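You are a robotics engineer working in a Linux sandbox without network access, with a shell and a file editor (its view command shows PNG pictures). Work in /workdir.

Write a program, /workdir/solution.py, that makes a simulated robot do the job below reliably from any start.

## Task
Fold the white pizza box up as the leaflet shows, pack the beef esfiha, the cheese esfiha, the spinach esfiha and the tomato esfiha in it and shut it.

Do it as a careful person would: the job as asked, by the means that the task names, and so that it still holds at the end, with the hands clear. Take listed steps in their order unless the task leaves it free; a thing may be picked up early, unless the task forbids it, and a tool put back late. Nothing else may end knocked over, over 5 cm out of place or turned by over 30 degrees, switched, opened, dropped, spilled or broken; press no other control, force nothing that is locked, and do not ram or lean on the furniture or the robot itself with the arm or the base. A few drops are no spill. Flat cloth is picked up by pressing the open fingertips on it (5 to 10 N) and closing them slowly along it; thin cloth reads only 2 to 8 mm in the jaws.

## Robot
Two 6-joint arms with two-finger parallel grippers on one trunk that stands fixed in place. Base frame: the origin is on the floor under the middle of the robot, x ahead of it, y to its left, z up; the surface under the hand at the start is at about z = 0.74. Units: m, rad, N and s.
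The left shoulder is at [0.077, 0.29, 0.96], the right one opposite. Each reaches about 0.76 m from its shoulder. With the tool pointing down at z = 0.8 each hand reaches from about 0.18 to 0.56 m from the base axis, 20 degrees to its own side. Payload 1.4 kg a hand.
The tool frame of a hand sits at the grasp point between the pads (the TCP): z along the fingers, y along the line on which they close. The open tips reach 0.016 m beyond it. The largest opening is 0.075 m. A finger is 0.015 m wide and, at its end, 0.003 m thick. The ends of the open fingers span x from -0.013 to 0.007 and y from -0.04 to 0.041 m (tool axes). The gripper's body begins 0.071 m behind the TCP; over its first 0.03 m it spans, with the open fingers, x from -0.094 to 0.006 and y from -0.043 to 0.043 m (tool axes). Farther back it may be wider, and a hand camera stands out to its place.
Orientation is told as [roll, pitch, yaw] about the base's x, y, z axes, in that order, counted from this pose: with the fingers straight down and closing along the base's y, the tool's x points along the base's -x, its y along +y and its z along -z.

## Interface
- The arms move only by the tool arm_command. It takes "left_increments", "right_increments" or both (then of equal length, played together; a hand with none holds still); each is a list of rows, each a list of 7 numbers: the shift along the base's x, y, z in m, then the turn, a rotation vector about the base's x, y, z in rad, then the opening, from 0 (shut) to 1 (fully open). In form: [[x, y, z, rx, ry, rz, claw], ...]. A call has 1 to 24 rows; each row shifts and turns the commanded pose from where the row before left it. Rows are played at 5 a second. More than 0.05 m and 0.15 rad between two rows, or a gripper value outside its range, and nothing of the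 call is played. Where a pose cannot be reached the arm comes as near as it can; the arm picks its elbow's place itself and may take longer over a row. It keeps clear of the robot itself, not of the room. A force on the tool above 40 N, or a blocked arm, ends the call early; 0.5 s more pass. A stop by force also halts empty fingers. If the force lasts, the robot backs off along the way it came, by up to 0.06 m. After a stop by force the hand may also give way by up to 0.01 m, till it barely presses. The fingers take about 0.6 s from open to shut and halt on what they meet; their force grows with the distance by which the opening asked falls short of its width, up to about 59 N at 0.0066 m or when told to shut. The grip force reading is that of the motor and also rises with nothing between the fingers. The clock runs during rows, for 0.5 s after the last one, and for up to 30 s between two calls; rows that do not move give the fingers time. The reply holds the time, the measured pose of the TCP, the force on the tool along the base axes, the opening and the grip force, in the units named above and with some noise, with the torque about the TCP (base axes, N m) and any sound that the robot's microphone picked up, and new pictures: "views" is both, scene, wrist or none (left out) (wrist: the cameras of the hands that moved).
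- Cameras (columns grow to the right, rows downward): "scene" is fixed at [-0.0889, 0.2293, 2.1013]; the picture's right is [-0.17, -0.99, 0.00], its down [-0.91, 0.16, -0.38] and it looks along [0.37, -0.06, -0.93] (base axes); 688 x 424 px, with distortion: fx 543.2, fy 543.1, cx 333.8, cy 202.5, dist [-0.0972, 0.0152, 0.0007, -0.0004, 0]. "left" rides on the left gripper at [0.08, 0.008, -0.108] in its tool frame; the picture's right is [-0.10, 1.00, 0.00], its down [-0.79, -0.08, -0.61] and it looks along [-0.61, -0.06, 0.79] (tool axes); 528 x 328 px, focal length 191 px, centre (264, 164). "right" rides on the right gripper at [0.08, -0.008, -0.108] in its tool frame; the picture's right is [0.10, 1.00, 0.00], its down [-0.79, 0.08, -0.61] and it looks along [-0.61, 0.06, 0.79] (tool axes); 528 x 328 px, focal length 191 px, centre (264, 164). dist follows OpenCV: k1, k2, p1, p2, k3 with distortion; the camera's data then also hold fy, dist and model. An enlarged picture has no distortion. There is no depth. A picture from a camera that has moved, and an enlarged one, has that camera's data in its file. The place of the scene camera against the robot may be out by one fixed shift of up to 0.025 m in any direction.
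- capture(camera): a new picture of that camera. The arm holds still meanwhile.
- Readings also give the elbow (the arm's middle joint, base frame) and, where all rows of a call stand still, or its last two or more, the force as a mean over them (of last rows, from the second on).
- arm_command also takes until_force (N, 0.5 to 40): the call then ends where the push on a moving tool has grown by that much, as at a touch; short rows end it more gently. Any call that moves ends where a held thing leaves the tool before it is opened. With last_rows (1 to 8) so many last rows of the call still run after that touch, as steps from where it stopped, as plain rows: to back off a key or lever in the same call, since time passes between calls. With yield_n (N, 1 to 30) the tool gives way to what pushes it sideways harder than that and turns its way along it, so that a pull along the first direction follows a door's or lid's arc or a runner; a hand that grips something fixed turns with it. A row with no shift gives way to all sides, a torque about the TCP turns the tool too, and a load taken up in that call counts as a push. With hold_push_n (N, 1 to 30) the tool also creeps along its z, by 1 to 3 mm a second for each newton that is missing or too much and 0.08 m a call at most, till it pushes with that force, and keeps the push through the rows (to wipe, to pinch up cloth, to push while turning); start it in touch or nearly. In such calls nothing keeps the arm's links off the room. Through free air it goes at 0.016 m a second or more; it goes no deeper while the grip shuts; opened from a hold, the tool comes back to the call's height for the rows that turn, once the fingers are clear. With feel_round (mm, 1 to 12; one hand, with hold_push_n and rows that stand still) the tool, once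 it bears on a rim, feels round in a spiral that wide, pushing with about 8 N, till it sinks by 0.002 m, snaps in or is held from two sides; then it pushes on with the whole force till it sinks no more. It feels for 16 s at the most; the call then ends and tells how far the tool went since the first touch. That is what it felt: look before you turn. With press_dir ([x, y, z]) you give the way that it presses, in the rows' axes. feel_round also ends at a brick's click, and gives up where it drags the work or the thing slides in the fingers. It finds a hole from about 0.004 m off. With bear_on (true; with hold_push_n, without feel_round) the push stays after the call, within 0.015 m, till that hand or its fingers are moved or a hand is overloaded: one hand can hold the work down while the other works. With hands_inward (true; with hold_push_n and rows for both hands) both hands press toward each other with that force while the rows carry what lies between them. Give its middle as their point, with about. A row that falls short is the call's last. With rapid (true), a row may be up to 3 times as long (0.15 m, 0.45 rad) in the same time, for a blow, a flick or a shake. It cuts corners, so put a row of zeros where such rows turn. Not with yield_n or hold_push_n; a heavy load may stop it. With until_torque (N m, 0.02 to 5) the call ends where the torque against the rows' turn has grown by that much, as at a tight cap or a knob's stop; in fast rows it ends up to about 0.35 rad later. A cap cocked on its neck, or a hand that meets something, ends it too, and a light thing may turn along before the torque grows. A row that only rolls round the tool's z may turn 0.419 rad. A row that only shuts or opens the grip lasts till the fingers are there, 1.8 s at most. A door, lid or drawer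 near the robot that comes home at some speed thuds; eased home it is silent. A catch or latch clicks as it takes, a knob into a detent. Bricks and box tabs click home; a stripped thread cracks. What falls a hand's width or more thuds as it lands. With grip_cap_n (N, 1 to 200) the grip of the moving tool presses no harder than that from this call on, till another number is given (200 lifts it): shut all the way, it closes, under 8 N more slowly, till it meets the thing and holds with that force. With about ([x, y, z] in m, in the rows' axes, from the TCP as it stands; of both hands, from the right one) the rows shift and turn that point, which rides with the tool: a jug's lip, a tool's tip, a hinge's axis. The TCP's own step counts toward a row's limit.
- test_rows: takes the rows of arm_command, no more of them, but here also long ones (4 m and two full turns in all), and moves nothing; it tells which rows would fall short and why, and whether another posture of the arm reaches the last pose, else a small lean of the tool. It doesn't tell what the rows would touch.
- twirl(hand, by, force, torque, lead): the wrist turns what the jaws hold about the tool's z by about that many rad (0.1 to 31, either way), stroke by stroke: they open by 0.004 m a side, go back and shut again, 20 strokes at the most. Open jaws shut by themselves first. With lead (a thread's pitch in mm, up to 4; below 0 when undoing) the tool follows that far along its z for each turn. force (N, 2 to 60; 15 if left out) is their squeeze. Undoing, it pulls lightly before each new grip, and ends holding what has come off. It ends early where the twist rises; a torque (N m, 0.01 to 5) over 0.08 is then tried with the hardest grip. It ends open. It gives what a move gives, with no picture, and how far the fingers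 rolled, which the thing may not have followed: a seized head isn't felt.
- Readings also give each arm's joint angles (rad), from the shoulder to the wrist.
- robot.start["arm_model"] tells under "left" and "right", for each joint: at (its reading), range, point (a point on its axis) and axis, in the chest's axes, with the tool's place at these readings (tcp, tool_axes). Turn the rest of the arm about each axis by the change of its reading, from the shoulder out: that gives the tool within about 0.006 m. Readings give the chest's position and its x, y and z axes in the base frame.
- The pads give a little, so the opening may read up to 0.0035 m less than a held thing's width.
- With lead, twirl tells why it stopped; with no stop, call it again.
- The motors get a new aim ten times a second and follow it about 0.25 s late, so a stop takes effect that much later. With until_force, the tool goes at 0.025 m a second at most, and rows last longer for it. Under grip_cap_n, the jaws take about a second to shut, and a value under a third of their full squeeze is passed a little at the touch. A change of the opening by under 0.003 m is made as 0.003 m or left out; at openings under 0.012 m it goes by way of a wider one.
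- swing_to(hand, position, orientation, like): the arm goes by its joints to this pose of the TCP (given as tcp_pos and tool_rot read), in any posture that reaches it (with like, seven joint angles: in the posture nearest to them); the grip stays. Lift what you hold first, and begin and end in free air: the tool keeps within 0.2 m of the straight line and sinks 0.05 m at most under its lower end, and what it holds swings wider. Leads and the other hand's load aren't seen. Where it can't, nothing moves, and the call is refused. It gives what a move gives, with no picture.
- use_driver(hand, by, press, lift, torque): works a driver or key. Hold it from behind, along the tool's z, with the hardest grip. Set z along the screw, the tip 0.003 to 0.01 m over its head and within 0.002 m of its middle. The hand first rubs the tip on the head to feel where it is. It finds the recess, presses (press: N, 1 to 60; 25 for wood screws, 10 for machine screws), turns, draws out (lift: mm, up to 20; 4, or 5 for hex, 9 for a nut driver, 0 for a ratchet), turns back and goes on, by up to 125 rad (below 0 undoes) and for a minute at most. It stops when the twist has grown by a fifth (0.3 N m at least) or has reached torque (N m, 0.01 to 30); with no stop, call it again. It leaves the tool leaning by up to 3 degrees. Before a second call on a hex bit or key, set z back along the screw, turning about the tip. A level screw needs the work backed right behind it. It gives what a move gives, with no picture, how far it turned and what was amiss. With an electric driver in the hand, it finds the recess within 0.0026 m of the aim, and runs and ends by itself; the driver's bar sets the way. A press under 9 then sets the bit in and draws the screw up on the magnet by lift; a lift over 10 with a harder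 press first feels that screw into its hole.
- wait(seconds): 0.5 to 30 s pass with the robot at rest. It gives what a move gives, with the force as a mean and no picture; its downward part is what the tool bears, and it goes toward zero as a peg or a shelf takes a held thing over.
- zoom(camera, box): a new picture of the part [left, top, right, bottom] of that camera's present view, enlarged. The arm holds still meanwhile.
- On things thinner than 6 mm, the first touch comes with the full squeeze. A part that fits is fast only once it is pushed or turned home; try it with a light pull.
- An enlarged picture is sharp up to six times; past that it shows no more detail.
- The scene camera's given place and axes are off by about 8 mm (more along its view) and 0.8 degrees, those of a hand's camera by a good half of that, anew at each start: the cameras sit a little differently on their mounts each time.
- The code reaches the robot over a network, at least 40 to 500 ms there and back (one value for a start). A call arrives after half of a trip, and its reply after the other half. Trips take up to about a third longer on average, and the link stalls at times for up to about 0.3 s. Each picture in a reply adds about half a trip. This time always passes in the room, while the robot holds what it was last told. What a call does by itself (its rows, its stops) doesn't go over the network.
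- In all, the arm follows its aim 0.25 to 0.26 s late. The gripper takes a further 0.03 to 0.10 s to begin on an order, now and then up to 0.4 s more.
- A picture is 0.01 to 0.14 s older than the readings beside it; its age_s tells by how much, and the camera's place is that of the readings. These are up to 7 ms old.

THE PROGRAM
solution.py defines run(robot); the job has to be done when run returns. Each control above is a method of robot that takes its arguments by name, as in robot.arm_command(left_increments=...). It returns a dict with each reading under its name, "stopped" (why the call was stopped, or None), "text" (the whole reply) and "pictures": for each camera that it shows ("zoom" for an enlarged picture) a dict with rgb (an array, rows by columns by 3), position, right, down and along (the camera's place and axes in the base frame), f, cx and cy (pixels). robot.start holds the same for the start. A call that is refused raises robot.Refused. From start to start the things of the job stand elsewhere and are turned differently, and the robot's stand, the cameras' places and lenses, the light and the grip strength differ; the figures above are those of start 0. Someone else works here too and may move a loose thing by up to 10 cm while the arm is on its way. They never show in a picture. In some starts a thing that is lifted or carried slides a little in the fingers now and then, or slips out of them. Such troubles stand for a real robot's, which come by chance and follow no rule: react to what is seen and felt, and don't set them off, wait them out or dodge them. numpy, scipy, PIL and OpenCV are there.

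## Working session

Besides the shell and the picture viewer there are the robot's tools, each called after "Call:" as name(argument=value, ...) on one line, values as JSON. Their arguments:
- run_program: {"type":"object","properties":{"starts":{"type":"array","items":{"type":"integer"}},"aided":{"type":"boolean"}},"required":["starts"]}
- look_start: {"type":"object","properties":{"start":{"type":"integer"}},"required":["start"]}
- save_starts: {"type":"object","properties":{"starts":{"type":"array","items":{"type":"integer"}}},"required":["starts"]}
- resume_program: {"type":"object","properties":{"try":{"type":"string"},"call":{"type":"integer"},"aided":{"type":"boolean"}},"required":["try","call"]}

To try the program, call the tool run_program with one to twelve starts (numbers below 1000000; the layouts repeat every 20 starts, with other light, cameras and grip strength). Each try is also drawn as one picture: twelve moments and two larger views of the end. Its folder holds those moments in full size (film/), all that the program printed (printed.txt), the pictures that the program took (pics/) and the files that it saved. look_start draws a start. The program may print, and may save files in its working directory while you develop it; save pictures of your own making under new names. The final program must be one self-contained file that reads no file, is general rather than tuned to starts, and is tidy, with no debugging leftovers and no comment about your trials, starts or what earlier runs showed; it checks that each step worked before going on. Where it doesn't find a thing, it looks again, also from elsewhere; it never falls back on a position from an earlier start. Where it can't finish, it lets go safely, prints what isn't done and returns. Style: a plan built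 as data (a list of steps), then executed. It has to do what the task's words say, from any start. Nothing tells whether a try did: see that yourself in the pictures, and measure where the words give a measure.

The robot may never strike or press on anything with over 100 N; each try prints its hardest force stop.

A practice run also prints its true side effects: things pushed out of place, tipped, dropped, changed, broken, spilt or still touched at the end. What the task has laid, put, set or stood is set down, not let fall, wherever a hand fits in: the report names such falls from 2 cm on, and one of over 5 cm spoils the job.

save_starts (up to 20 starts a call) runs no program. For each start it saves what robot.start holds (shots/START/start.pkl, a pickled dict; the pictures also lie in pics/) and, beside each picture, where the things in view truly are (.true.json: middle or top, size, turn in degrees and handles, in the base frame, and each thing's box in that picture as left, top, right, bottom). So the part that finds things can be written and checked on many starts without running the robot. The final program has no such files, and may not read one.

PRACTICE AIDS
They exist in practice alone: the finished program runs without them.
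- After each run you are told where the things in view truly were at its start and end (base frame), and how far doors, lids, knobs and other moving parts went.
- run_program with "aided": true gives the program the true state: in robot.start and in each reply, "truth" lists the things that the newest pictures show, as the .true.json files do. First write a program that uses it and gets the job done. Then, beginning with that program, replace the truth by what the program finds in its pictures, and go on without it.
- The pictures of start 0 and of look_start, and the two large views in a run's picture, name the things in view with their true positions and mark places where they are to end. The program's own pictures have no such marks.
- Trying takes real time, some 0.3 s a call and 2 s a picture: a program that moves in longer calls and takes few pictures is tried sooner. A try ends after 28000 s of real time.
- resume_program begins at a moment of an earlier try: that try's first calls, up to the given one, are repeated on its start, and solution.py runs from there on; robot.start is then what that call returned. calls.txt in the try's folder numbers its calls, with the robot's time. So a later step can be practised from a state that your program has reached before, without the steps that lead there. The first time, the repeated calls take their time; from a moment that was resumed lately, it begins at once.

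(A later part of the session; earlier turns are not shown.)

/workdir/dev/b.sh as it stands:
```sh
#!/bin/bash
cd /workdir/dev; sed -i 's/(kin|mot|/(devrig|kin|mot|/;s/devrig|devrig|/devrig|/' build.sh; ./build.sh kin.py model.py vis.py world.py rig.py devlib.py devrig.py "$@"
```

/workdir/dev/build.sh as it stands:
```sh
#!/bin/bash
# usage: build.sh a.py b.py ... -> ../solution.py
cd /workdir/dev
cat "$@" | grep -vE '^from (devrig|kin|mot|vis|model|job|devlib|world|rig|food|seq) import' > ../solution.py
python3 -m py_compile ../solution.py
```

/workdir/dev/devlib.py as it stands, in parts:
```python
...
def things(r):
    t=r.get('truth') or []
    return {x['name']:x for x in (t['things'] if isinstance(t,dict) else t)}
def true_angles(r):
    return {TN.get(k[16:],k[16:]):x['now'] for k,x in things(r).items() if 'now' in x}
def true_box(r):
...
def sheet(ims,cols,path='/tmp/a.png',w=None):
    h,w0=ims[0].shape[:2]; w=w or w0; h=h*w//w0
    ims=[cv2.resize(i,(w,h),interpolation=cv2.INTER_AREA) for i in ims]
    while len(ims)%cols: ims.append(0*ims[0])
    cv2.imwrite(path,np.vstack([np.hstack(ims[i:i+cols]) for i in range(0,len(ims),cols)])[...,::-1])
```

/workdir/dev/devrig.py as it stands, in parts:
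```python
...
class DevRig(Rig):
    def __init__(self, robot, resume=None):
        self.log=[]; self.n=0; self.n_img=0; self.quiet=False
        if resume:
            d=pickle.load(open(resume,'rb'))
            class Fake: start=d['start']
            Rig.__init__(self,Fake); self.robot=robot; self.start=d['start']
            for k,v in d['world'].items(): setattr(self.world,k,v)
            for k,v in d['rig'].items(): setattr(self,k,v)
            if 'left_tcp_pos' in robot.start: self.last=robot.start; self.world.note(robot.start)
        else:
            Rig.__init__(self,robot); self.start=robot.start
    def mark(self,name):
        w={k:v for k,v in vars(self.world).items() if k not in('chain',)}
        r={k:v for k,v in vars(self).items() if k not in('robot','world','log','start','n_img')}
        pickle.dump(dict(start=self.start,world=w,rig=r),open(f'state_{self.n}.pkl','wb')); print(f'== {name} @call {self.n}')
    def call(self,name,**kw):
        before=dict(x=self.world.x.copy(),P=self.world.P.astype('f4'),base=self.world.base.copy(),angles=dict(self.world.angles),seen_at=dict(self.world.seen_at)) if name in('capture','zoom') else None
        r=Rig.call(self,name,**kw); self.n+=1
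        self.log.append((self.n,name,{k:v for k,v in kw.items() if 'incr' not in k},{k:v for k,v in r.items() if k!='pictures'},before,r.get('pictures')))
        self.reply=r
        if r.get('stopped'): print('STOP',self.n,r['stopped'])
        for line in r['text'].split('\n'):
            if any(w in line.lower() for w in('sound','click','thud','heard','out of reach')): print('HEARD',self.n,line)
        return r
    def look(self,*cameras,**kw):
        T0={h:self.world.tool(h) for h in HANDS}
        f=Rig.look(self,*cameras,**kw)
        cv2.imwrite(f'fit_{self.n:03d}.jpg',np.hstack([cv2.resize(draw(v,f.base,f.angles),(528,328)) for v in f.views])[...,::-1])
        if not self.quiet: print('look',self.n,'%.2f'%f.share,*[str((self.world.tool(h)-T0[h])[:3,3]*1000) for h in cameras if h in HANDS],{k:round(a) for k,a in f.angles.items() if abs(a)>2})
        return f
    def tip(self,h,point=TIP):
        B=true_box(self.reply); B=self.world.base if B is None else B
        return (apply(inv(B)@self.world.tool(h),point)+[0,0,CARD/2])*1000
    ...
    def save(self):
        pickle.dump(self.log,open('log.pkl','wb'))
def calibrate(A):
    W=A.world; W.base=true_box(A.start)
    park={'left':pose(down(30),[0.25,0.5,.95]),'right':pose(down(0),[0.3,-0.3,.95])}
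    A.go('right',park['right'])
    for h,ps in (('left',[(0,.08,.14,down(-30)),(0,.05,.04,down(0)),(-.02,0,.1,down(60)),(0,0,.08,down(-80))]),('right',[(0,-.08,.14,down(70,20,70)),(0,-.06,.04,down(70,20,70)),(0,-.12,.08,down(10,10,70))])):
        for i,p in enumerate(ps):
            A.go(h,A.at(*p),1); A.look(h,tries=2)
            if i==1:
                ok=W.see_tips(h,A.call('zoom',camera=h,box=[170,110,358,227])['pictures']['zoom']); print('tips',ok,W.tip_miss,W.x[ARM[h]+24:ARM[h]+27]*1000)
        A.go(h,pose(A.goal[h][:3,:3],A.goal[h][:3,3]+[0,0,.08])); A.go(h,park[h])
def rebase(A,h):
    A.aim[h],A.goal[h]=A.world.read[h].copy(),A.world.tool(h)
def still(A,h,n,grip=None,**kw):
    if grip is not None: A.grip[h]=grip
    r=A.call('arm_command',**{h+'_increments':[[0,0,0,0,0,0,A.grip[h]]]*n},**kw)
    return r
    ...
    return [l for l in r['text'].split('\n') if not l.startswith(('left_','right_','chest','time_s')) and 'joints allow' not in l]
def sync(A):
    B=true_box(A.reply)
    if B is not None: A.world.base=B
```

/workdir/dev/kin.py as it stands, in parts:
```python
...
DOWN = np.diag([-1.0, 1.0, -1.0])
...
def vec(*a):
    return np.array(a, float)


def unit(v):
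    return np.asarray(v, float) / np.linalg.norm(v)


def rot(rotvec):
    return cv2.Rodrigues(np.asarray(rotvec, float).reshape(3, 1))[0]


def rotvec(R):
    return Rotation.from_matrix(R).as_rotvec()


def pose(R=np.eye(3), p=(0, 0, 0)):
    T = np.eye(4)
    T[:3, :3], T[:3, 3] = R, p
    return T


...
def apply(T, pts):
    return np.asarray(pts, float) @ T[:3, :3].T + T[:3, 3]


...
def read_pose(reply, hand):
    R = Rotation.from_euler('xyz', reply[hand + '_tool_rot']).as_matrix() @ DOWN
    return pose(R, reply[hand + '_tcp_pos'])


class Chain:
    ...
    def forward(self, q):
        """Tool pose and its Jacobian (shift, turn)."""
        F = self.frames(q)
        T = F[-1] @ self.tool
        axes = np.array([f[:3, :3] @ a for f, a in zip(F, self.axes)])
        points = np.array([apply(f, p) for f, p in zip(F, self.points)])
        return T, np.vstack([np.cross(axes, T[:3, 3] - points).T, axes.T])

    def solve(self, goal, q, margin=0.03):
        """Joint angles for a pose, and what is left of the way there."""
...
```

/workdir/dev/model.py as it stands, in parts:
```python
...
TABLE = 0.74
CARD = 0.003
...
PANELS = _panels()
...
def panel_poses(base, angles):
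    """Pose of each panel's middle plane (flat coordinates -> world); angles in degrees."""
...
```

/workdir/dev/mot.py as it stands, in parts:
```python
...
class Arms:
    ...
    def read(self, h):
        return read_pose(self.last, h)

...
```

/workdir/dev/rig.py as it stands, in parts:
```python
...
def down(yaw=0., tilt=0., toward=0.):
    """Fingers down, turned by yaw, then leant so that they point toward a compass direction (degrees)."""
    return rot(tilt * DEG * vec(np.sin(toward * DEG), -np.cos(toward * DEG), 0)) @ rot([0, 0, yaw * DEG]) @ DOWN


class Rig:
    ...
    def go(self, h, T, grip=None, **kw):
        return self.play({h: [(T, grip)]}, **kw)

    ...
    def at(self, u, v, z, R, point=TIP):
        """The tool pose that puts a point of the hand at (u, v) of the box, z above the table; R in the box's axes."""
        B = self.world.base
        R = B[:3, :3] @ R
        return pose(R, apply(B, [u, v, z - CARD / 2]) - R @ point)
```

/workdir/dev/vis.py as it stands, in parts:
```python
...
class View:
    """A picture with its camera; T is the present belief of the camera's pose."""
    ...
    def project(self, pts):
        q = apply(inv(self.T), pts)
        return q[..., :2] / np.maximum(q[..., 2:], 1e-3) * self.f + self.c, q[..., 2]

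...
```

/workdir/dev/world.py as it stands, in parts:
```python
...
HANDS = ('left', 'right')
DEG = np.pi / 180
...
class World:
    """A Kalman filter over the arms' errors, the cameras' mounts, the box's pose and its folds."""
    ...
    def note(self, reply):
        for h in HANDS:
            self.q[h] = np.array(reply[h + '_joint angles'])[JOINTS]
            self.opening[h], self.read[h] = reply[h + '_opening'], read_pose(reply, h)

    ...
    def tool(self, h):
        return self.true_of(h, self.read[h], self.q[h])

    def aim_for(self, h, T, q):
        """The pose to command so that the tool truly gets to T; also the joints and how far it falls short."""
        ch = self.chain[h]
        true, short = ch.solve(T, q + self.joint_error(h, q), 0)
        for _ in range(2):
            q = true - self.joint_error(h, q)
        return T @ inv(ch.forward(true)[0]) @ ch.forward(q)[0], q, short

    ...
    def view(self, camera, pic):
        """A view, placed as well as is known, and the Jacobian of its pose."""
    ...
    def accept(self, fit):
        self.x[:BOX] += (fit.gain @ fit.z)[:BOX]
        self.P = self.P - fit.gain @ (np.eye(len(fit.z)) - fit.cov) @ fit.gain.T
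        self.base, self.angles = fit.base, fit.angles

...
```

```bash
cd /workdir/dev; cat > e7.py <<'E'
def run(robot):
    A=DevRig(robot,resume='/workdir/runs/008_start17/state_28.pkl'); W=A.world; h='left'
    g=.070; D=[0,0,-1]
    def P(ui,zi,ang,g,v=0):   # inner finger pad tip at (ui,zi), hand rolled by ang (outer finger up)
        return A.at(ui,v,zi,rot([0,ang*DEG,0])@down(-90),vec(0,g/2,.016))
    def say(tag):
        o=A.last['left_opening']
        print(A.n,tag,A.tip(h,vec(0,o/2,.016))[::2],A.tip(h,vec(0,-o/2,.016))[::2],'g%.1f'%A.last['left_finger_force'],np.round(A.last['left_force']),'%.1f'%true_angles(A.reply).get('sideN',-1),(true_box(A.reply)-W.base)[:2,3]*1000)
    A.go(h,P(-.081,.06,-2.5,g),g/.075)
    for cyc in range(3):
        sync(A)
        A.go(h,P(-.081,.015,-2.5 if cyc==0 else 0,g),g/.075)
        if cyc==0: A.look(h)
        A.go(h,P(-.081,.006,-2.5 if cyc==0 else 0,g)); say('rest')
        r=still(A,h,8,hold_push_n=22,press_dir=D)
        r=still(A,h,8,grip=0,hold_push_n=22,grip_cap_n=14,press_dir=D); say('closed')
        for k in range(2):
            o=A.last['left_opening']; T=W.tool(h); piv=T[:3,:3]@vec(0,o/2,0.016); ax=W.base[:3,1]
            r=A.call('arm_command',left_increments=[[0,0,0,*(ax*5*DEG).tolist(),0]]*3,about=piv.tolist(),hold_push_n=22,press_dir=D); say('rot%d'%(15*k+15))
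        r=still(A,h,3,grip=min(1,A.last['left_opening']/.075+.15)); say('released')
        rebase(A,h); A.go(h,pose(A.goal[h][:3,:3],A.goal[h][:3,3]+[0,0,.01]),g/.075); A.mark('cycle')
    sync(A); A.go(h,P(-.081,.006,3,g)); say('rest')
    r=still(A,h,8,hold_push_n=20,press_dir=D)
    for o in (40,30,20,10,4):
        o0=A.last['left_opening']; d=(o0-o/1000)/2*W.base[:3,0]/3
        A.call('arm_command',left_increments=[[*d.tolist(),0,0,0,(o0+(o/1000-o0)*(i+1)/3)/.075] for i in range(3)],grip_cap_n=25); say('o%d'%o)
    r=still(A,h,3,grip=.6); say('released'); A.call('wait',seconds=10); say('10s')
    A.save()
E
./b.sh e7.py
```

```text
(no output)
```

Call:
resume_program(try="008_start17", call=28, aided=true)

```text
start 17: the program ran to its end; ended at 120 s after 36 calls; force stops 0; side effects: esfiha box is still touched; esfiha box left side is still touched; picture: runs/013_start17/film.png
truly, at the start (base frame, m): white pizza box middle [0.381, 0.153, 0.741], turned 14.0 degrees; beef esfiha middle [0.253, -0.211, 0.752], turned -97.0 degrees; white pizza box inside top [0.381, 0.155, 0.743], turned 14.0 degrees; cheese esfiha middle [0.327, -0.163, 0.752], turned -27.0 degrees; spinach esfiha middle [0.388, -0.227, 0.752], turned 43.0 degrees; tomato esfiha middle [0.462, -0.179, 0.752], turned 113.0 degrees; esfiha tray middle [0.358, -0.195, 0.744], turned -97.0 degrees; white pizza box left side middle [0.269, 0.125, 0.741], turned to 0.0 degrees (shut 90.0, open 0.0); white pizza box left front ear middle [0.299, 0.006, 0.741], turned to -0.0 degrees (shut 90.0, open 0.0); white pizza box front wall middle [0.41, 0.036, 0.741], turned to -0.0 degrees (shut 90.0, open 0.0); white pizza box wall top middle [0.417, 0.009, 0.741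], turned to -0.0 degrees (shut 90.0, open 0.0); white pizza box inner wall middle [0.424, -0.017, 0.741], turned to 0.0 degrees (shut 90.0, open 0.0); white pizza box left back ear middle [0.24, 0.242, 0.741], turned to 0.0 degrees (shut 90.0, open 0.0); white pizza box back wall middle [0.352, 0.27, 0.741], turned to -0.0 degrees (shut 90.0, open 0.0); white pizza box right side middle [0.494, 0.181, 0.741], turned to 0.0 degrees (shut 90.0, open 0.0); white pizza box right front ear middle [0.523, 0.062, 0.741], turned to -0.0 degrees (shut 90.0, open 0.0)
truly, at the end (base frame, m): white pizza box middle [0.406, 0.171, 0.741], turned 13.0 degrees; beef esfiha middle [0.253, -0.211, 0.752], turned -97.0 degrees; white pizza box inside top [0.406, 0.173, 0.743], turned 13.0 degrees; cheese esfiha middle [0.327, -0.163, 0.752], turned -27.0 degrees; spinach esfiha middle [0.388, -0.227, 0.752], turned 43.0 degrees; tomato esfiha middle [0.462, -0.179, 0.752], turned 113.0 degrees; white pizza box left side middle [0.295, 0.145, 0.748], turned to 16.4 degrees (shut 90.0, open 0.0); white pizza box left front ear middle [0.324, 0.026, 0.748], turned to -0.0 degrees (shut 90.0, open 0.0); white pizza box front wall middle [0.435, 0.054, 0.742], turned to 0.8 degrees (shut 90.0, open 0.0); white pizza box back wall middle [0.378, 0.289, 0.742], turned to 0.1 degrees (shut 90.0, open 0.0); white pizza box wall top middle [0.441, 0.027, 0.742], turned to -0.1 degrees (shut 90.0, open 0.0); white pizza box inner wall middle [0.447, 0.001, 0.743], turned to -0.0 degrees (shut 90.0, open 0.0); white pizza box right side middle [0.519, 0.198, 0.742], turned to 0.1 degrees (shut 90.0, open 0.0); esfiha tray middle [0.358, -0.195, 0.744], turned -97.0 degrees; white pizza box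 left lid wing middle [0.248, 0.38, 0.742], turned to 0.2 degrees (shut 90.0, open 0.0); white pizza box right front ear middle [0.547, 0.079, 0.742], turned to 0.2 degrees (shut 90.0, open 0.0)
truly, parts that move: white pizza box left side turns from 90 (shut) to 0 (open) degrees: 0 at the start, 0 to 37.6 on the way, 16.4 at the end; white pizza box left front ear turns from 90 (shut) to 0 (open) degrees: -0 at the start, -0 to -0 on the way, -0 at the end; white pizza box front wall turns from 90 (shut) to 0 (open) degrees: -0 at the start, -0 to 1.1 on the way, 0.8 at the end; white pizza box wall top turns from 90 (shut) to 0 (open) degrees: -0 at the start, -0.1 to -0 on the way, -0.1 at the end; white pizza box inner wall turns from 90 (shut) to 0 (open) degrees: 0 at the start, 0 to 0 on the way, -0 at the end; white pizza box left back ear turns from 90 (shut) to 0 (open) degrees: 0 at the start, 0 to 0.1 on the way, 0 at the end; white pizza box back wall turns from 90 (shut) to 0 (open) degrees: -0 at the start, -0 to 0.2 on the way, 0.1 at the end; white pizza box right side turns from 90 (shut) to 0 (open) degrees: 0 at the start, 0 to 0.1 on the way, 0.1 at the end
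look 32 0.95 [-1.   2.  -0.8] {}
33 rest [-79.7   6.5] [-151.6    3.5] g0.0 [0. 2. 2.] 0.0 [0. 0.]
35 closed [-80.6   3. ] [-138.3    0.6] g14.8 [-5. -2. 22.] 0.1 [-7.  -1.8]
36 rot15 [-81.9   2.3] [-137.6   14.5] g10.2 [-1. -3. 23.] 18.1 [-6.8 -1.8]
37 rot30 [-85.1   4.5] [-114.8   20.1] g0.0 [ 4. -0. 12.] 7.6 [-13.   -3.8]
38 released [-84.3   3.9] [-123.1   25.4] g0.0 [ 4. -3. 16.] 7.6 [-13.2  -3.8]
== cycle @call 39
41 rest [-78.4   3.2] [-148.4    1.2] g0.1 [-3. -3. 16.] 7.6 [0.6 0.4]
43 closed [-79.   3.] [-138.5    0.8] g15.9 [-4. -2. 22.] 7.5 [-2.2  0. ]
44 rot15 [-81.9   1.8] [-137.7   15.2] g12.3 [-0. -3. 23.] 27.2 [-2.2  0. ]
45 rot30 [-93.5   4.3] [-127.3   23.5] g0.0 [ 3.  0. 13.] 16.7 [-1.4  0.4]
46 released [-92.5   3.9] [-135.   29.] g0.1 [ 4. -2. 16.] 16.7 [-2.6  0. ]
== cycle @call 47
49 rest [-80.2   2.9] [-150.3    0.5] g0.0 [-4. -2. 20.] 16.7 [3.8 2.2]
51 closed [-81.7   2.9] [-137.     0.6] g11.4 [-2. -4. 22.] 16.6 [0.2 1.6]
52 rot15 [-84.    2.1] [-136.2   13.9] g11.0 [ 1. -4. 23.] 35.4 [0.2 1.6]
53 rot30 [-96.3   4. ] [-135.1   25.6] g10.1 [ 4.  0. 17.] 37.6 [4.2 3.6]
54 released [-95.8   2.9] [-143.4   30.4] g0.0 [ 4. -1. 19.] 20.5 [4.2 3.6]
== cycle @call 55
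56 rest [-92.7   2.7] [-161.5    9.7] g0.1 [-6. -7. 28.] 16.3 [0. 0.]
58 o40 [-92.4   4.2] [-136.6    7.6] g9.5 [-2. -3. 13.] 16.8 [6.  3.8]
59 o30 [-96.8   5.4] [-135.2    9.4] g20.3 [-7. -2. 19.] 19.7 [7.2 4. ]
60 o20 [-98.1   5.9] [-135.1    9.8] g20.9 [-6. -2. 18.] 20.1 [16.  9.]
61 o10 [-98.4   5.9] [-134.8   10.4] g21.8 [-6. -3. 21.] 21.1 [23. 13.]
62 o4 [-98.8   6.6] [-134.5   11.5] g21.3 [-7. -2. 18.] 22.4 [34.8 18. ]
63 released [-90.1   3.9] [-135.6    9.5] g5.6 [-6. -1. 11.] 16.6 [35.8 18. ]
64 10s [-90.1   3.8] [-135.6    9.4] g5.2 [-4. -1. 13.] 16.4 [36.2 18.2]
```

```bash
cd /workdir/dev
cat > t12.py <<'E'
from devlib import *
import pickle,json
ims=[]
for s in range(20):
    st=pickle.load(open(f'../shots/{s}/start.pkl','rb')); v=View(st['pictures']['scene'])
    d=json.load(open(f'../shots/{s}/pics/000_scene.true.json'))
    T=things({'truth':d}); B=true_box({'truth':d})
    S=330
    yy,xx=np.meshgrid(.75-np.arange(int(1.25*S))/S,.95-np.arange(int(.9*S))/S)
    px,_=v.project(np.dstack([xx,yy,0*xx+TABLE]))
    im=cv2.remap(v.rgb,px.astype('f4'),None,cv2.INTER_LINEAR); im=np.uint8(np.clip(im*(110/im.mean()),0,255))
    f=lambda p:(int((.75-p[1])*S),int((.95-p[0])*S))
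    for x in np.arange(.1,.91,.1): cv2.line(im,f((x,.75)),f((x,.72)),(255,255,0))
    for c,col in(((.06,.3),(0,255,255)),((.06,-.3),(255,0,255))): cv2.circle(im,f(c),int(.53*S),col)
    cv2.putText(im,str(s),(20,20),0,.6,(255,255,0),2)
    ims.append(im)
sheet(ims,5)
E
python3 t12.py
```

```text
(no output)
```

View /tmp/a.png

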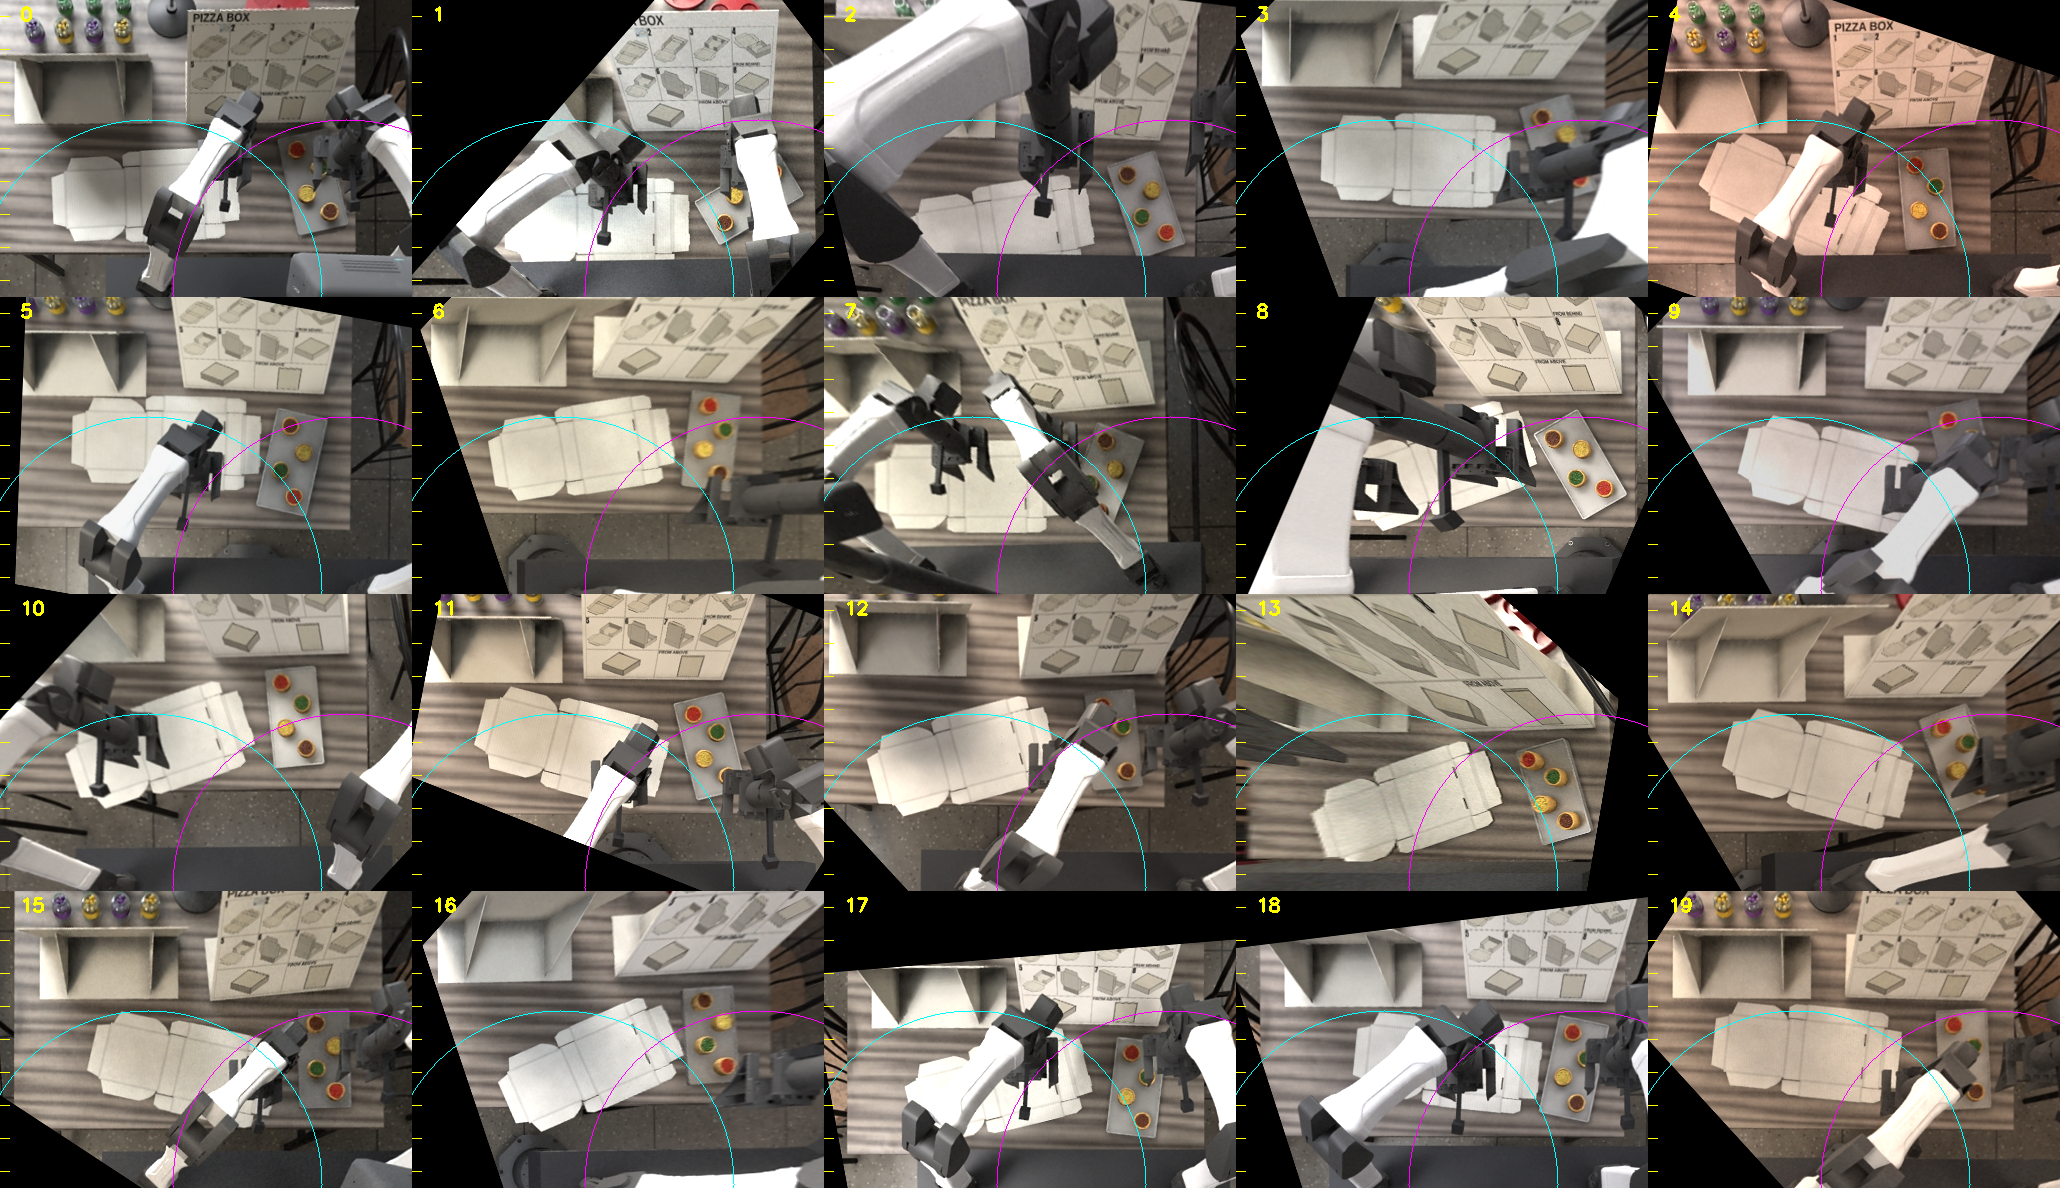

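```bash
cd /workdir/dev
cat > rig.py <<'E'
from world import *

TIP = vec(0, 0, .016)
UP = vec(0, 0, 1)
WIDE = .075


def down(yaw=0., tilt=0., toward=0.):
    """Fingers down, turned by yaw, then leant so that they point toward a compass direction (degrees)."""
    return rot(tilt * DEG * vec(np.sin(toward * DEG), -np.cos(toward * DEG), 0)) @ rot([0, 0, yaw * DEG]) @ DOWN


def moved(T, by):
    return pose(T[:3, :3], T[:3, 3] + by)


def placed(R, point, at):
    """The tool pose that puts a point of the hand at a place."""
    return pose(R, at - R @ point)


class Rig:
    """Moves the hands to true poses and keeps the world model up to date."""

    def __init__(self, robot):
        self.robot, self.last = robot, robot.start
        self.world = World(robot.start)
        self.aim = {h: read_pose(robot.start, h) for h in HANDS}
        self.goal = {h: self.aim[h].copy() for h in HANDS}
        self.grip = dict.fromkeys(HANDS, WIDE)

    def call(self, name, **kw):
        reply = getattr(self.robot, name)(**kw)
        if 'left_tcp_pos' in reply:
            self.last = reply
            self.world.note(reply)
        return reply

    def rebase(self, h):
        self.aim[h], self.goal[h] = self.world.read[h].copy(), self.world.tool(h)

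    def play(self, paths, step=.03, turn=.12, **kw):
        """paths: hand -> list of (true pose, opening or None), played together. Returns why it stopped, or None."""
        rows, q = {h: [] for h in paths}, dict(self.world.q)
        for points in zip(*paths.values()):
            legs = {}
            for h, (T, grip) in zip(paths, points):
                aim, q[h], short = self.world.aim_for(h, T, q[h])
                if short > .003:
                    print('short', h, round(short, 3), np.round(q[h], 2))
                grip = self.grip[h] if grip is None else grip
                legs[h] = aim[:3, 3] - self.aim[h][:3, 3], rotvec(aim[:3, :3] @ self.aim[h][:3, :3].T), self.grip[h], grip
                self.aim[h], self.goal[h], self.grip[h] = aim, T, grip
            n = int(max(max(np.linalg.norm(s) / step, np.linalg.norm(r) / turn) for s, r, _, _ in legs.values())) + 1
            for h, (s, r, g0, g1) in legs.items():
                rows[h] += [[*(s / n).tolist(), *(r / n).tolist(), float(np.clip((g0 + (g1 - g0) * (i + 1) / n) / WIDE, 0, 1))] for i in range(n)]
        for i in range(0, len(rows[h]), 24):
            reply = self.call('arm_command', **{h + '_increments': r[i:i + 24] for h, r in rows.items()}, **kw)
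            if reply['stopped'] or 'out of reach' in reply['text']:
                for h in rows:
                    self.rebase(h)
                return reply['stopped'] or 'out of reach'

    def go(self, h, T, grip=None, **kw):
        return self.play({h: [(T, grip)]}, **kw)

    def rows(self, h, n, shift=(0, 0, 0), turn=(0, 0, 0), grip=None, **kw):
        """A move from wherever the hand is told to be, in n equal rows."""
        self.grip[h] = self.grip[h] if grip is None else grip
        row = [*(vec(*shift) / n).tolist(), *(vec(*turn) / n).tolist(), float(np.clip(self.grip[h] / WIDE, 0, 1))]
        return self.call('arm_command', **{h + '_increments': [row] * n}, **kw)

    def joints_for(self, h, T, seed=None):
        """True joint angles for a pose, or None where it is out of reach."""
        ch = self.world.chain[h]
        to = T[:3, 3] - .2 * T[:3, 2] - ch.points[0]
        heading = np.arctan2(to[1], to[0]) * ch.axes[0][2]
        for q in [vec(heading, .7, 1.3, .9, 1.57, roll) for roll in (0, -1.5, 1.5)] if seed is None else [seed]:
            q, short = ch.solve(T, q, .06)
            if short < .001:
                return q

    def travel(self, h, T, grip=None, height=.16):
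        """Up, over by the joints, and down to T."""
        ch, here = self.world.chain[h], self.goal[h]
        ends = []
        for end in (here, T):
            rise = max(0, TABLE + height - end[2, 3])
            options = (moved(end, UP * rise + back * unit((ch.points[0] - end[:3, 3]) * (1, 1, 0))) for back in (0, .02, .04, .07, .1))
            ends.append(next(((o, q) for o in options for q in [self.joints_for(h, o)] if q is not None), None))
        (a, qa), (b, qb) = ends
        path = [a]
        n = int(np.abs(qb - qa).max() / .15) + 1
        for t in (np.arange(n) + 1) / n:
            mid = ch.forward(qa + (qb - qa) * t)[0]
            mid[2, 3] = max(mid[2, 3], min(a[2, 3], b[2, 3]))
            path.append(mid)
        return self.play({h: [(p, None) for p in path[:-1]] + [(b, grip), (T, grip)]}, step=.045, turn=.145)

    def picture(self, camera):
        return self.world.view(camera, self.call('capture', camera=camera)['pictures'][camera])

    def look(self, *cameras, tries=1):
        self.call('wait', seconds=.5)
        fit = self.world.fit([self.picture(c) for c in cameras], tries)
        if fit.share > .5:
            self.world.accept(fit)
        return fit

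    def at(self, u, v, z, R, point=TIP):
        """The tool pose that puts a point of the hand at (u, v) of the box, z above the table; R in the box's axes."""
        B = self.world.base
        return placed(B[:3, :3] @ R, point, apply(B, [u, v, z - CARD / 2]))
E
sed -i 's/A.go(h,A.at(\*p),1)/A.go(h,A.at(*p),WIDE)/' devrig.py
python3 - <<'E'
s=open('devrig.py').read()
s=s[:s.index('def rebase(A,h)')]+'''
def sync(A):
    B=true_box(A.reply)
    if B is not None: A.world.base=B
    A.world.angles.update(true_angles(A.reply))
'''
s=s.replace("            if 'left_tcp_pos' in robot.start","            self.grip={h:min(g,WIDE) for h,g in self.grip.items()}\n            if 'left_tcp_pos' in robot.start")
open('devrig.py','w').write(s)
E
cat > e8.py <<'E'
PRESS=[0,0,-1]
def hinge(A,name,along=0.):
    """point on the table under the hinge, outward dir, axis, length"""
    parent,point,axis,outline=PANELS[name]
    T=panel_poses(A.world.base,A.world.angles)[parent]
    a=T[:3,:3]@axis; a=unit(a*[1,1,0]); o=np.cross(UP,a)
    p=apply(T,point+axis*along); p[2]=TABLE
    L=((outline-point[:2])@np.cross(UP,axis)[:2]).max()
    return p,o,a,L
def crease(A,h,name,cycles,along=0.,N=28,over=14):
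    W=A.world
    p,o,a,L=hinge(A,name,along)
    for s in (1,-1):
        R=np.c_[np.cross(-o*s,-UP),-o*s,-UP]
        if all(A.joints_for(h,placed(rot(a*t*DEG)@R,TIP,p+o*.02)) is not None for t in (0,25)): break
    else: print('unreachable',name); return
    def say(tag):
        w=A.last[h+'_opening']; T=W.tool(h); B=true_box(A.reply); f=lambda k:(lambda x:vec(x@o,x[2]))(apply(T,vec(0,k*s*w/2,.016))-p-(B-W.base)[:3,3])*1000
        print(A.n,tag,f(1),f(-1),'g%.0f'%A.last[h+'_finger_force'],np.round(A.last[h+'_force']),'%.1f'%true_angles(A.reply).get(name,-1),'%.0f'%((B-W.base)[:3,3]@o*1000))
    for i,(d,H,ang) in enumerate(cycles+[(.006,0,0)]):
        p,o,a,L=hinge(A,name,along); R=np.c_[np.cross(-o*s,-UP),-o*s,-UP]
        g=min(WIDE,L+d+.009); tilt=-2.7 if i==0 else 0 if H else 4
        T=lambda z:placed(rot(a*tilt*DEG)@R,vec(0,s*g/2,.016),p-o*d+UP*z)
        if i==0: A.travel(h,T(.02),g); A.look(h)
        else: A.go(h,T(.02),g)
        A.go(h,T(.006)); A.rows(h,6,hold_push_n=N,press_dir=PRESS)
        if not H: break
        A.rows(h,6,shift=-o*.004,grip=0,hold_push_n=N,grip_cap_n=H,press_dir=PRESS); say('closed')
        w=A.last[h+'_opening']
        A.rows(h,int(ang/6)+1,turn=a*ang*DEG,about=(W.tool(h)[:3,:3]@vec(0,s*w/2,.016)).tolist(),hold_push_n=N,press_dir=PRESS); say('rock')
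        A.rows(h,3,grip=min(WIDE,A.last[h+'_opening']+.012)); A.rows(h,2,shift=UP*.025); say('rest'); A.rebase(h); sync(A)
    w=A.last[h+'_opening']
    A.call('arm_command',**{h+'_increments':[[*(-o*(w/2)/10).tolist(),0,0,0,w/WIDE*(9-i)/10] for i in range(10)]},grip_cap_n=25,hold_push_n=N*.7,press_dir=PRESS); say('shut')
    A.rows(h,4,turn=a*(over-4)*DEG,about=(W.tool(h)[:3,:3]@TIP).tolist(),hold_push_n=10,press_dir=PRESS); say('over')
    A.rows(h,4,turn=-a*12*DEG,about=(W.tool(h)[:3,:3]@TIP).tolist()); 
    A.rows(h,3,grip=.03); A.rows(h,3,shift=UP*.07); A.rebase(h); say('end'); sync(A); A.mark(name)
def run(robot):
    A=DevRig(robot,resume='/workdir/runs/008_start17/state_28.pkl'); A.reply=robot.start
    crease(A,'left','sideN',[(.008,15,18),(.007,12,24),(.006,10,28)])
    crease(A,'left','sideF',[(.008,18,22),(.007,14,30),(.006,10,25)],along=-.03)
    A.save()
E
./b.sh e8.py
```

```text
(no output)
```

Call:
resume_program(try="008_start17", call=28, aided=true)

```text
start 17: the program ran to its end; ended at 172 s after 64 calls; force stops 5, the hardest at 45 N; side effects: none; picture: runs/014_start17/film.png
truly, at the start (base frame, m): white pizza box middle [0.381, 0.153, 0.741], turned 14.0 degrees; beef esfiha middle [0.253, -0.211, 0.752], turned -97.0 degrees; white pizza box inside top [0.381, 0.155, 0.743], turned 14.0 degrees; cheese esfiha middle [0.327, -0.163, 0.752], turned -27.0 degrees; spinach esfiha middle [0.388, -0.227, 0.752], turned 43.0 degrees; tomato esfiha middle [0.462, -0.179, 0.752], turned 113.0 degrees; esfiha tray middle [0.358, -0.195, 0.744], turned -97.0 degrees; white pizza box left side middle [0.269, 0.125, 0.741], turned to 0.0 degrees (shut 90.0, open 0.0); white pizza box left front ear middle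 [0.299, 0.006, 0.741], turned to -0.0 degrees (shut 90.0, open 0.0); white pizza box front wall middle [0.41, 0.036, 0.741], turned to -0.0 degrees (shut 90.0, open 0.0); white pizza box wall top middle [0.417, 0.009, 0.741], turned to -0.0 degrees (shut 90.0, open 0.0); white pizza box inner wall middle [0.424, -0.017, 0.741], turned to 0.0 degrees (shut 90.0, open 0.0); white pizza box left back ear middle [0.24, 0.242, 0.741], turned to 0.0 degrees (shut 90.0, open 0.0); white pizza box back wall middle [0.352, 0.27, 0.741], turned to -0.0 degrees (shut 90.0, open 0.0); white pizza box right side middle [0.494, 0.181, 0.741], turned to 0.0 degrees (shut 90.0, open 0.0); white pizza box right front ear middle [0.523, 0.062, 0.741], turned to -0.0 degrees (shut 90.0, open 0.0)
truly, at the end (base frame, m): white pizza box middle [0.368, 0.152, 0.741], turned 11.0 degrees; beef esfiha middle [0.253, -0.211, 0.752], turned -97.0 degrees; white pizza box inside top [0.368, 0.154, 0.743], turned 11.0 degrees; cheese esfiha middle [0.327, -0.163, 0.752], turned -27.0 degrees; spinach esfiha middle [0.388, -0.227, 0.752], turned 43.0 degrees; tomato esfiha middle [0.462, -0.179, 0.752], turned 113.0 degrees; white pizza box right side middle [0.481, 0.175, 0.743], turned to 3.5 degrees (shut 90.0, open 0.0); white pizza box right back ear middle [0.457, 0.293, 0.743], turned to 0.2 degrees (shut 90.0, open 0.0); white pizza box back wall middle [0.344, 0.27, 0.742], turned to 0.0 degrees (shut 90.0, open 0.0); white pizza box right front ear middle [0.506, 0.055, 0.743], turned to 0.2 degrees (shut 90.0, open 0.0); white pizza box front wall middle [0.392, 0.034, 0.742], turned to 0.2 degrees (shut 90.0, open 0.0); white pizza box right lid wing middle [0.424, 0.408, 0.742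], turned to 0.1 degrees (shut 90.0, open 0.0); white pizza box wall top middle [0.397, 0.007, 0.742], turned to -0.1 degrees (shut 90.0, open 0.0); esfiha tray middle [0.358, -0.195, 0.744], turned -97.0 degrees; white pizza box left side middle [0.256, 0.129, 0.749], turned to 18.4 degrees (shut 90.0, open 0.0); white pizza box lid middle [0.321, 0.384, 0.742], turned to -0.0 degrees (shut 90.0, open 0.0)
truly, parts that move: white pizza box left side turns from 90 (shut) to 0 (open) degrees: 0 at the start, 0 to 42.9 on the way, 18.4 at the end; white pizza box left front ear turns from 90 (shut) to 0 (open) degrees: -0 at the start, -0 to 0.1 on the way, 0 at the end; white pizza box front wall turns from 90 (shut) to 0 (open) degrees: -0 at the start, -0 to 0.3 on the way, 0.2 at the end; white pizza box wall top turns from 90 (shut) to 0 (open) degrees: -0 at the start, -0.1 to -0 on the way, -0.1 at the end; white pizza box inner wall turns from 90 (shut) to 0 (open) degrees: 0 at the start, 0 to 0 on the way, -0 at the end; white pizza box left back ear turns from 90 (shut) to 0 (open) degrees: 0 at the start, 0 to 0.7 on the way, 0.6 at the end; white pizza box back wall turns from 90 (shut) to 0 (open) degrees: -0 at the start, -0 to 0.2 on the way, 0 at the end; white pizza box right side turns from 90 (shut) to 0 (open) degrees: 0 at the start, 0 to 18 on the way, 3.5 at the end
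look 32 0.93 [-0.1  1.7 -0.5] {}
35 closed [-9.   2.3] [46.7  0.2] g11 [-7. -5. 30.] 0.2 5
36 rock [-6.   1.4] [46.2 16.9] g14 [-0. -3. 28.] 22.2 5
38 rest [-14.6  11.6] [49.2 30.3] g0 [ 0. -1. -2.] 4.9 4
42 closed [-8.4  1.5] [47.5  0.1] g15 [-6. -5. 30.] 5.6 -0
STOP 43 stopped in row 5 (left hand): the force on the tool passed its limit at 40 N (the readings are from after the stop); the commanded pose is now the measured one
43 rock [-2.7  4.5] [43.5 24.8] g0 [ 4. -2.  7.] 8.8 -1
45 rest [-6.3 24.3] [50.7 49.7] g0 [-0. -1. -3.] 8.8 -1
49 closed [-5.1  1.7] [47.1  0.5] g12 [-5. -4. 28.] 9.4 -0
50 rock [-1.9  2. ] [42.3 25.8] g6 [ 4. -2. 26.] 42.9 -0
52 rest [-5.7 10.9] [49.  40.6] g0 [ 1.  0. -0.] 16.8 -0
STOP 56 stopped in row 10 (left hand): the force on the tool passed its limit at 40 N (the readings are from after the stop); the commanded pose is now the measured one
56 shut [2.  5.1] [50.7 13.2] g0 [ 1. -2.  4.] 17.9 -4
57 over [0.4 3.5] [58.8 24.6] g0 [-1. -2. 15.] 17.6 -4
60 end [12.2 75.2] [42.2 79. ] g0 [-1.  0. -1.] 18.7 -8
== sideN @call 60
look 64 0.92 [ 1.2 -3.7  1.2] {'sideN': 19}
67 closed [-4.6  0.6] [41.4 -1.7] g12 [ 3.  6. 24.] 0.3 6
STOP 68 stopped in row 4 (left hand): the force on the tool passed its limit at 45 N (the readings are from after the stop); the commanded pose is now the measured one
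68 rock [1.6 3.4] [42.8 14.7] g0 [-4.  3. 15.] 3.2 5
70 rest [-6.2 18. ] [46.8 31.6] g0 [ 1.  1. -2.] 3.2 3
74 closed [-11.1   0.6] [42.9 -0.8] g15 [-0.  6. 26.] 3.8 0
STOP 75 stopped in row 5 (left hand): the force on the tool passed its limit at 45 N (the readings are from after the stop); the commanded pose is now the measured one
75 rock [-8.5  3. ] [42.9 14. ] g7 [-3.  3. 15.] 18.0 0
77 rest [-15.1  18.7] [48.1 31.7] g0 [ 2. -0. -1.] 5.2 -2
81 closed [-9.3  0.4] [42.5 -1.1] g14 [ 1.  6. 26.] 6.1 0
STOP 82 stopped in row 4 (left hand): the force on the tool passed its limit at 45 N (the readings are from after the stop); the commanded pose is now the measured one
82 rock [-4.6  3.1] [43.9 12.3] g0 [-4.  3. 12.] 5.0 -1
84 rest [-14.1  19.7] [46.4 30.4] g0 [ 0.  0. -0.] 5.0 -2
88 shut [-1.2  2.5] [40.3  8.8] g22 [ 2.  7. 20.] 11.4 -1
89 over [-0.2  2.8] [58.4 24.2] g0 [ 2.  4. 16.] 2.6 -6
92 end [-4.1 66.3] [26.1 67.2] g0 [-2.  0. -0.] 3.5 -16
== sideF @call 92
```

```bash
cd /workdir; head -c 300 runs/014_start17/calls.txt; echo; tail -n 2 runs/014_start17/calls.txt | cut -c1-200; ls runs/014_start17/*.pkl; cd dev; cat > e9.py <<'E'
PRESS=[0,0,-1]
def run(robot):
    A=DevRig(robot,resume='/workdir/runs/014_start17/state_60.pkl'); A.reply=robot.start; W=A.world; sync(A)
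    R=down(70,42,60)
    A.travel('right',A.at(0.04,-.04,.012,R),0); A.rows('right',8,hold_push_n=15,press_dir=PRESS); sync(A)
    R=down(-90,30,0)
    A.travel('left',A.at(-.155,.04,.02,R),0); A.go('left',A.at(-.155,.04,.005,R))
    ang=lambda:round(true_angles(A.reply).get('sideN',-1),1)
    def P(phi,r=.034):
        f=phi*DEG; return A.at(-.0915-r*np.cos(f)-.0035*np.sin(f),.04,.0015+r*np.sin(f)-.0035*np.cos(f),R)
    A.go('left',A.at(-.13,.04,.005,R)); print(ang())
    for phi,hold in ((30,0),(45,0),(45,10),(60,0),(75,0),(90,0),(90,10),(105,0),(120,0)):
        cur=ang(); A.play({'left':[(P(f),None) for f in np.arange(max(15,cur-10),phi+1,5)]+[(P(phi),None)]}); a1=ang(); F=np.round(A.last['left_force'])
        if hold: A.call('wait',seconds=hold); F=np.round(A.last['left_force'])
        a2=ang(); A.go('left',P(max(12,phi*.35))); a3=ang(); A.call('wait',seconds=3); print(A.n,phi,hold,a1,a2,F,'->',a3,ang(),(true_box(A.reply)-W.base)[:2,3]*1000); sync(A)
    A.save()
E
./b.sh e9.py
```

```text
1 1.2 s arm_command
2 2.8 s arm_command
3 3.8 s wait
4 3.9 s capture
5 5.9 s arm_command
6 7.0 s wait
7 7.0 s capture
8 7.7 s zoom
9 10.1 s arm_command
10 11.2 s wait
11 11.2 s capture
12 16.6 s arm_command
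13 17.6 s wait
14 17.7 s capture
15 19.4 s arm_command
16 23.0 s arm_command
17 26.2 s arm_co
91 170.8 s arm_command
92 172.0 s arm_command
runs/014_start17/log.pkl
runs/014_start17/state_60.pkl
runs/014_start17/state_92.pkl
```

Call:
resume_program(try="014_start17", call=60, aided=true)

```text
start 17: the program ran to its end; ended at 182 s after 34 calls; force stops 2, the hardest at 40 N; side effects: none; picture: runs/015_start17/film.png
truly, at the start (base frame, m): white pizza box middle [0.381, 0.153, 0.741], turned 14.0 degrees; beef esfiha middle [0.253, -0.211, 0.752], turned -97.0 degrees; white pizza box inside top [0.381, 0.155, 0.743], turned 14.0 degrees; cheese esfiha middle [0.327, -0.163, 0.752], turned -27.0 degrees; spinach esfiha middle [0.388, -0.227, 0.752], turned 43.0 degrees; tomato esfiha middle [0.462, -0.179, 0.752], turned 113.0 degrees; esfiha tray middle [0.358, -0.195, 0.744], turned -97.0 degrees; white pizza box left side middle [0.269, 0.125, 0.741], turned to 0.0 degrees (shut 90.0, open 0.0); white pizza box left front ear middle [0.299, 0.006, 0.741], turned to -0.0 degrees (shut 90.0, open 0.0); white pizza box front wall middle [0.41, 0.036, 0.741], turned to -0.0 degrees (shut 90.0, open 0.0); white pizza box wall top middle [0.417, 0.009, 0.741], turned to -0.0 degrees (shut 90.0, open 0.0); white pizza box inner wall middle [0.424, -0.017, 0.741], turned to 0.0 degrees (shut 90.0, open 0.0); white pizza box left back ear middle [0.24, 0.242, 0.741], turned to 0.0 degrees (shut 90.0, open 0.0); white pizza box back wall middle [0.352, 0.27, 0.741], turned to -0.0 degrees (shut 90.0, open 0.0); white pizza box right side middle [0.494, 0.181, 0.741], turned to 0.0 degrees (shut 90.0, open 0.0); white pizza box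 right front ear middle [0.523, 0.062, 0.741], turned to -0.0 degrees (shut 90.0, open 0.0)
truly, at the end (base frame, m): white pizza box middle [0.385, 0.16, 0.742], turned 14.0 degrees; beef esfiha middle [0.253, -0.211, 0.752], turned -97.0 degrees; white pizza box inside top [0.384, 0.162, 0.743], turned 14.0 degrees; cheese esfiha middle [0.327, -0.163, 0.752], turned -27.0 degrees; white pizza box left side middle [0.274, 0.132, 0.749], turned to 18.7 degrees (shut 90.0, open 0.0); white pizza box left back ear middle [0.244, 0.249, 0.749], turned to 0.6 degrees (shut 90.0, open 0.0); white pizza box inner wall middle [0.427, -0.01, 0.742], turned to -0.0 degrees (shut 90.0, open 0.0); white pizza box wall top middle [0.421, 0.016, 0.742], turned to -0.0 degrees (shut 90.0, open 0.0); white pizza box front wall middle [0.414, 0.043, 0.742], turned to 0.3 degrees (shut 90.0, open 0.0); white pizza box right front ear middle [0.527, 0.07, 0.742], turned to 0.1 degrees (shut 90.0, open 0.0); white pizza box left front ear middle [0.304, 0.013, 0.749], turned to 0.0 degrees (shut 90.0, open 0.0); white pizza box back wall middle [0.355, 0.277, 0.742], turned to -0.0 degrees (shut 90.0, open 0.0); pizza box leaflet middle [0.651, -0.056, 0.873], turned -91.0 degrees; white pizza box right side middle [0.497, 0.188, 0.742], turned to -0.0 degrees (shut 90.0, open 0.0); white pizza box left lid wing middle [0.223, 0.366, 0.742], turned to 0.1 degrees (shut 90.0, open 0.0); esfiha tray middle [0.358, -0.195, 0.744], turned -97.0 degrees
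truly, parts that move: white pizza box left side turns from 90 (shut) to 0 (open) degrees: 0 at the start, 0 to 42.9 on the way, 18.7 at the end; white pizza box left front ear turns from 90 (shut) to 0 (open) degrees: -0 at the start, -0 to 0.1 on the way, 0 at the end; white pizza box front wall turns from 90 (shut) to 0 (open) degrees: -0 at the start, -0 to 0.3 on the way, 0.3 at the end; white pizza box wall top turns from 90 (shut) to 0 (open) degrees: -0 at the start, -0 to -0 on the way, -0 at the end; white pizza box inner wall turns from 90 (shut) to 0 (open) degrees: 0 at the start, 0 to 0 on the way, -0 at the end; white pizza box left back ear turns from 90 (shut) to 0 (open) degrees: 0 at the start, 0 to 0.7 on the way, 0.6 at the end; white pizza box back wall turns from 90 (shut) to 0 (open) degrees: -0 at the start, -0 to 0.2 on the way, -0 at the end; white pizza box right side turns from 90 (shut) to 0 (open) degrees: 0 at the start, 0 to 0 on the way, -0 at the end
ad)
71 45 0 18.7 18.7 [-0.  0.  2.] -> 18.7 18.7 [0. 0.]
HEARD 72 left hand out of reach, approached as far as the arm can: row 1 (row 1: the arm would meet the robot's body; short by 0.025 m and 0.0 rad)
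HEARD 74 left hand out of reach, approached as far as the arm can: row 1 (row 1: the arm would meet the robot's body; short by 0.024 m and 0.0 rad)
75 45 10 18.7 18.7 [-1.  1.  1.] -> 18.7 18.7 [0. 0.]
HEARD 76 left hand out of reach, approached as far as the arm can: row 1 (row 1: the arm would meet the robot's body; short by 0.023 m and 0.0 rad)
HEARD 77 left hand out of reach, approached as far as the arm can: row 1 (row 1: the arm would meet the robot's body; short by 0.024 m and 0.0 rad)
78 60 0 18.7 18.7 [-0.  0.  1.] -> 18.7 18.7 [0. 0.]
HEARD 79 left hand out of reach, approached as far as the arm can: row 1 (row 1: the arm would meet the robot's body; short by 0.024 m and 0.0 rad)
HEARD 80 left hand out of reach, approached as far as the arm can: row 1 (row 1: the arm would meet the robot's body; short by 0.023 m and 0.0 rad)
81 75 0 18.7 18.7 [ 0.  1. -0.] -> 18.7 18.7 [0. 0.]
HEARD 82 left hand out of reach, approached as far as the arm can: row 1 (row 1: the arm would meet the robot's body; short by 0.026 m and 0.0 rad)
HEARD 83 left hand out of reach, approached as far as the arm can: row 1 (row 1: the arm would meet the robot's body; short by 0.02 m and 0.0 rad)
84 90 0 18.7 18.7 [ 0. -0.  0.] -> 18.7 18.7 [0. 0.]
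HEARD 85 left hand out of reach, approached as far as the arm can: row 1 (row 1: the arm would meet the robot's body; short by 0.022 m and 0.0 rad)
HEARD 87 left hand out of reach, approached as far as the arm can: row 1 (row 1: the arm would meet the robot's body; short by 0.022 m and 0.0 rad)
88 90 10 18.7 18.7 [-1. -0.  0.] -> 18.7 18.7 [0. 0.]
HEARD 89 left hand out of reach, approached as far as the arm can: row 1 (row 1: the arm would meet the robot's body; short by 0.025 m and 0.0 rad)
HEARD 90 left hand out of reach, approached as far as the arm can: row 1 (row 1: the arm would meet the robot's body; short by 0.022 m and 0.0 rad)
91 105 0 18.7 18.7 [0. 0. 0.] -> 18.7 18.7 [0. 0.]
HEARD 92 left hand out of reach, approached as far as the arm can: row 1 (row 1: the arm would meet the robot's body; short by 0.024 m and 0.0 rad)
HEARD 93 left hand out of reach, approached as far as the arm can: row 1 (row 1: the arm would meet the robot's body; short by 0.021 m and 0.0 rad)
94 120 0 18.7 18.7 [ 0. -0. -0.] -> 18.7 18.7 [0. 0.]
```

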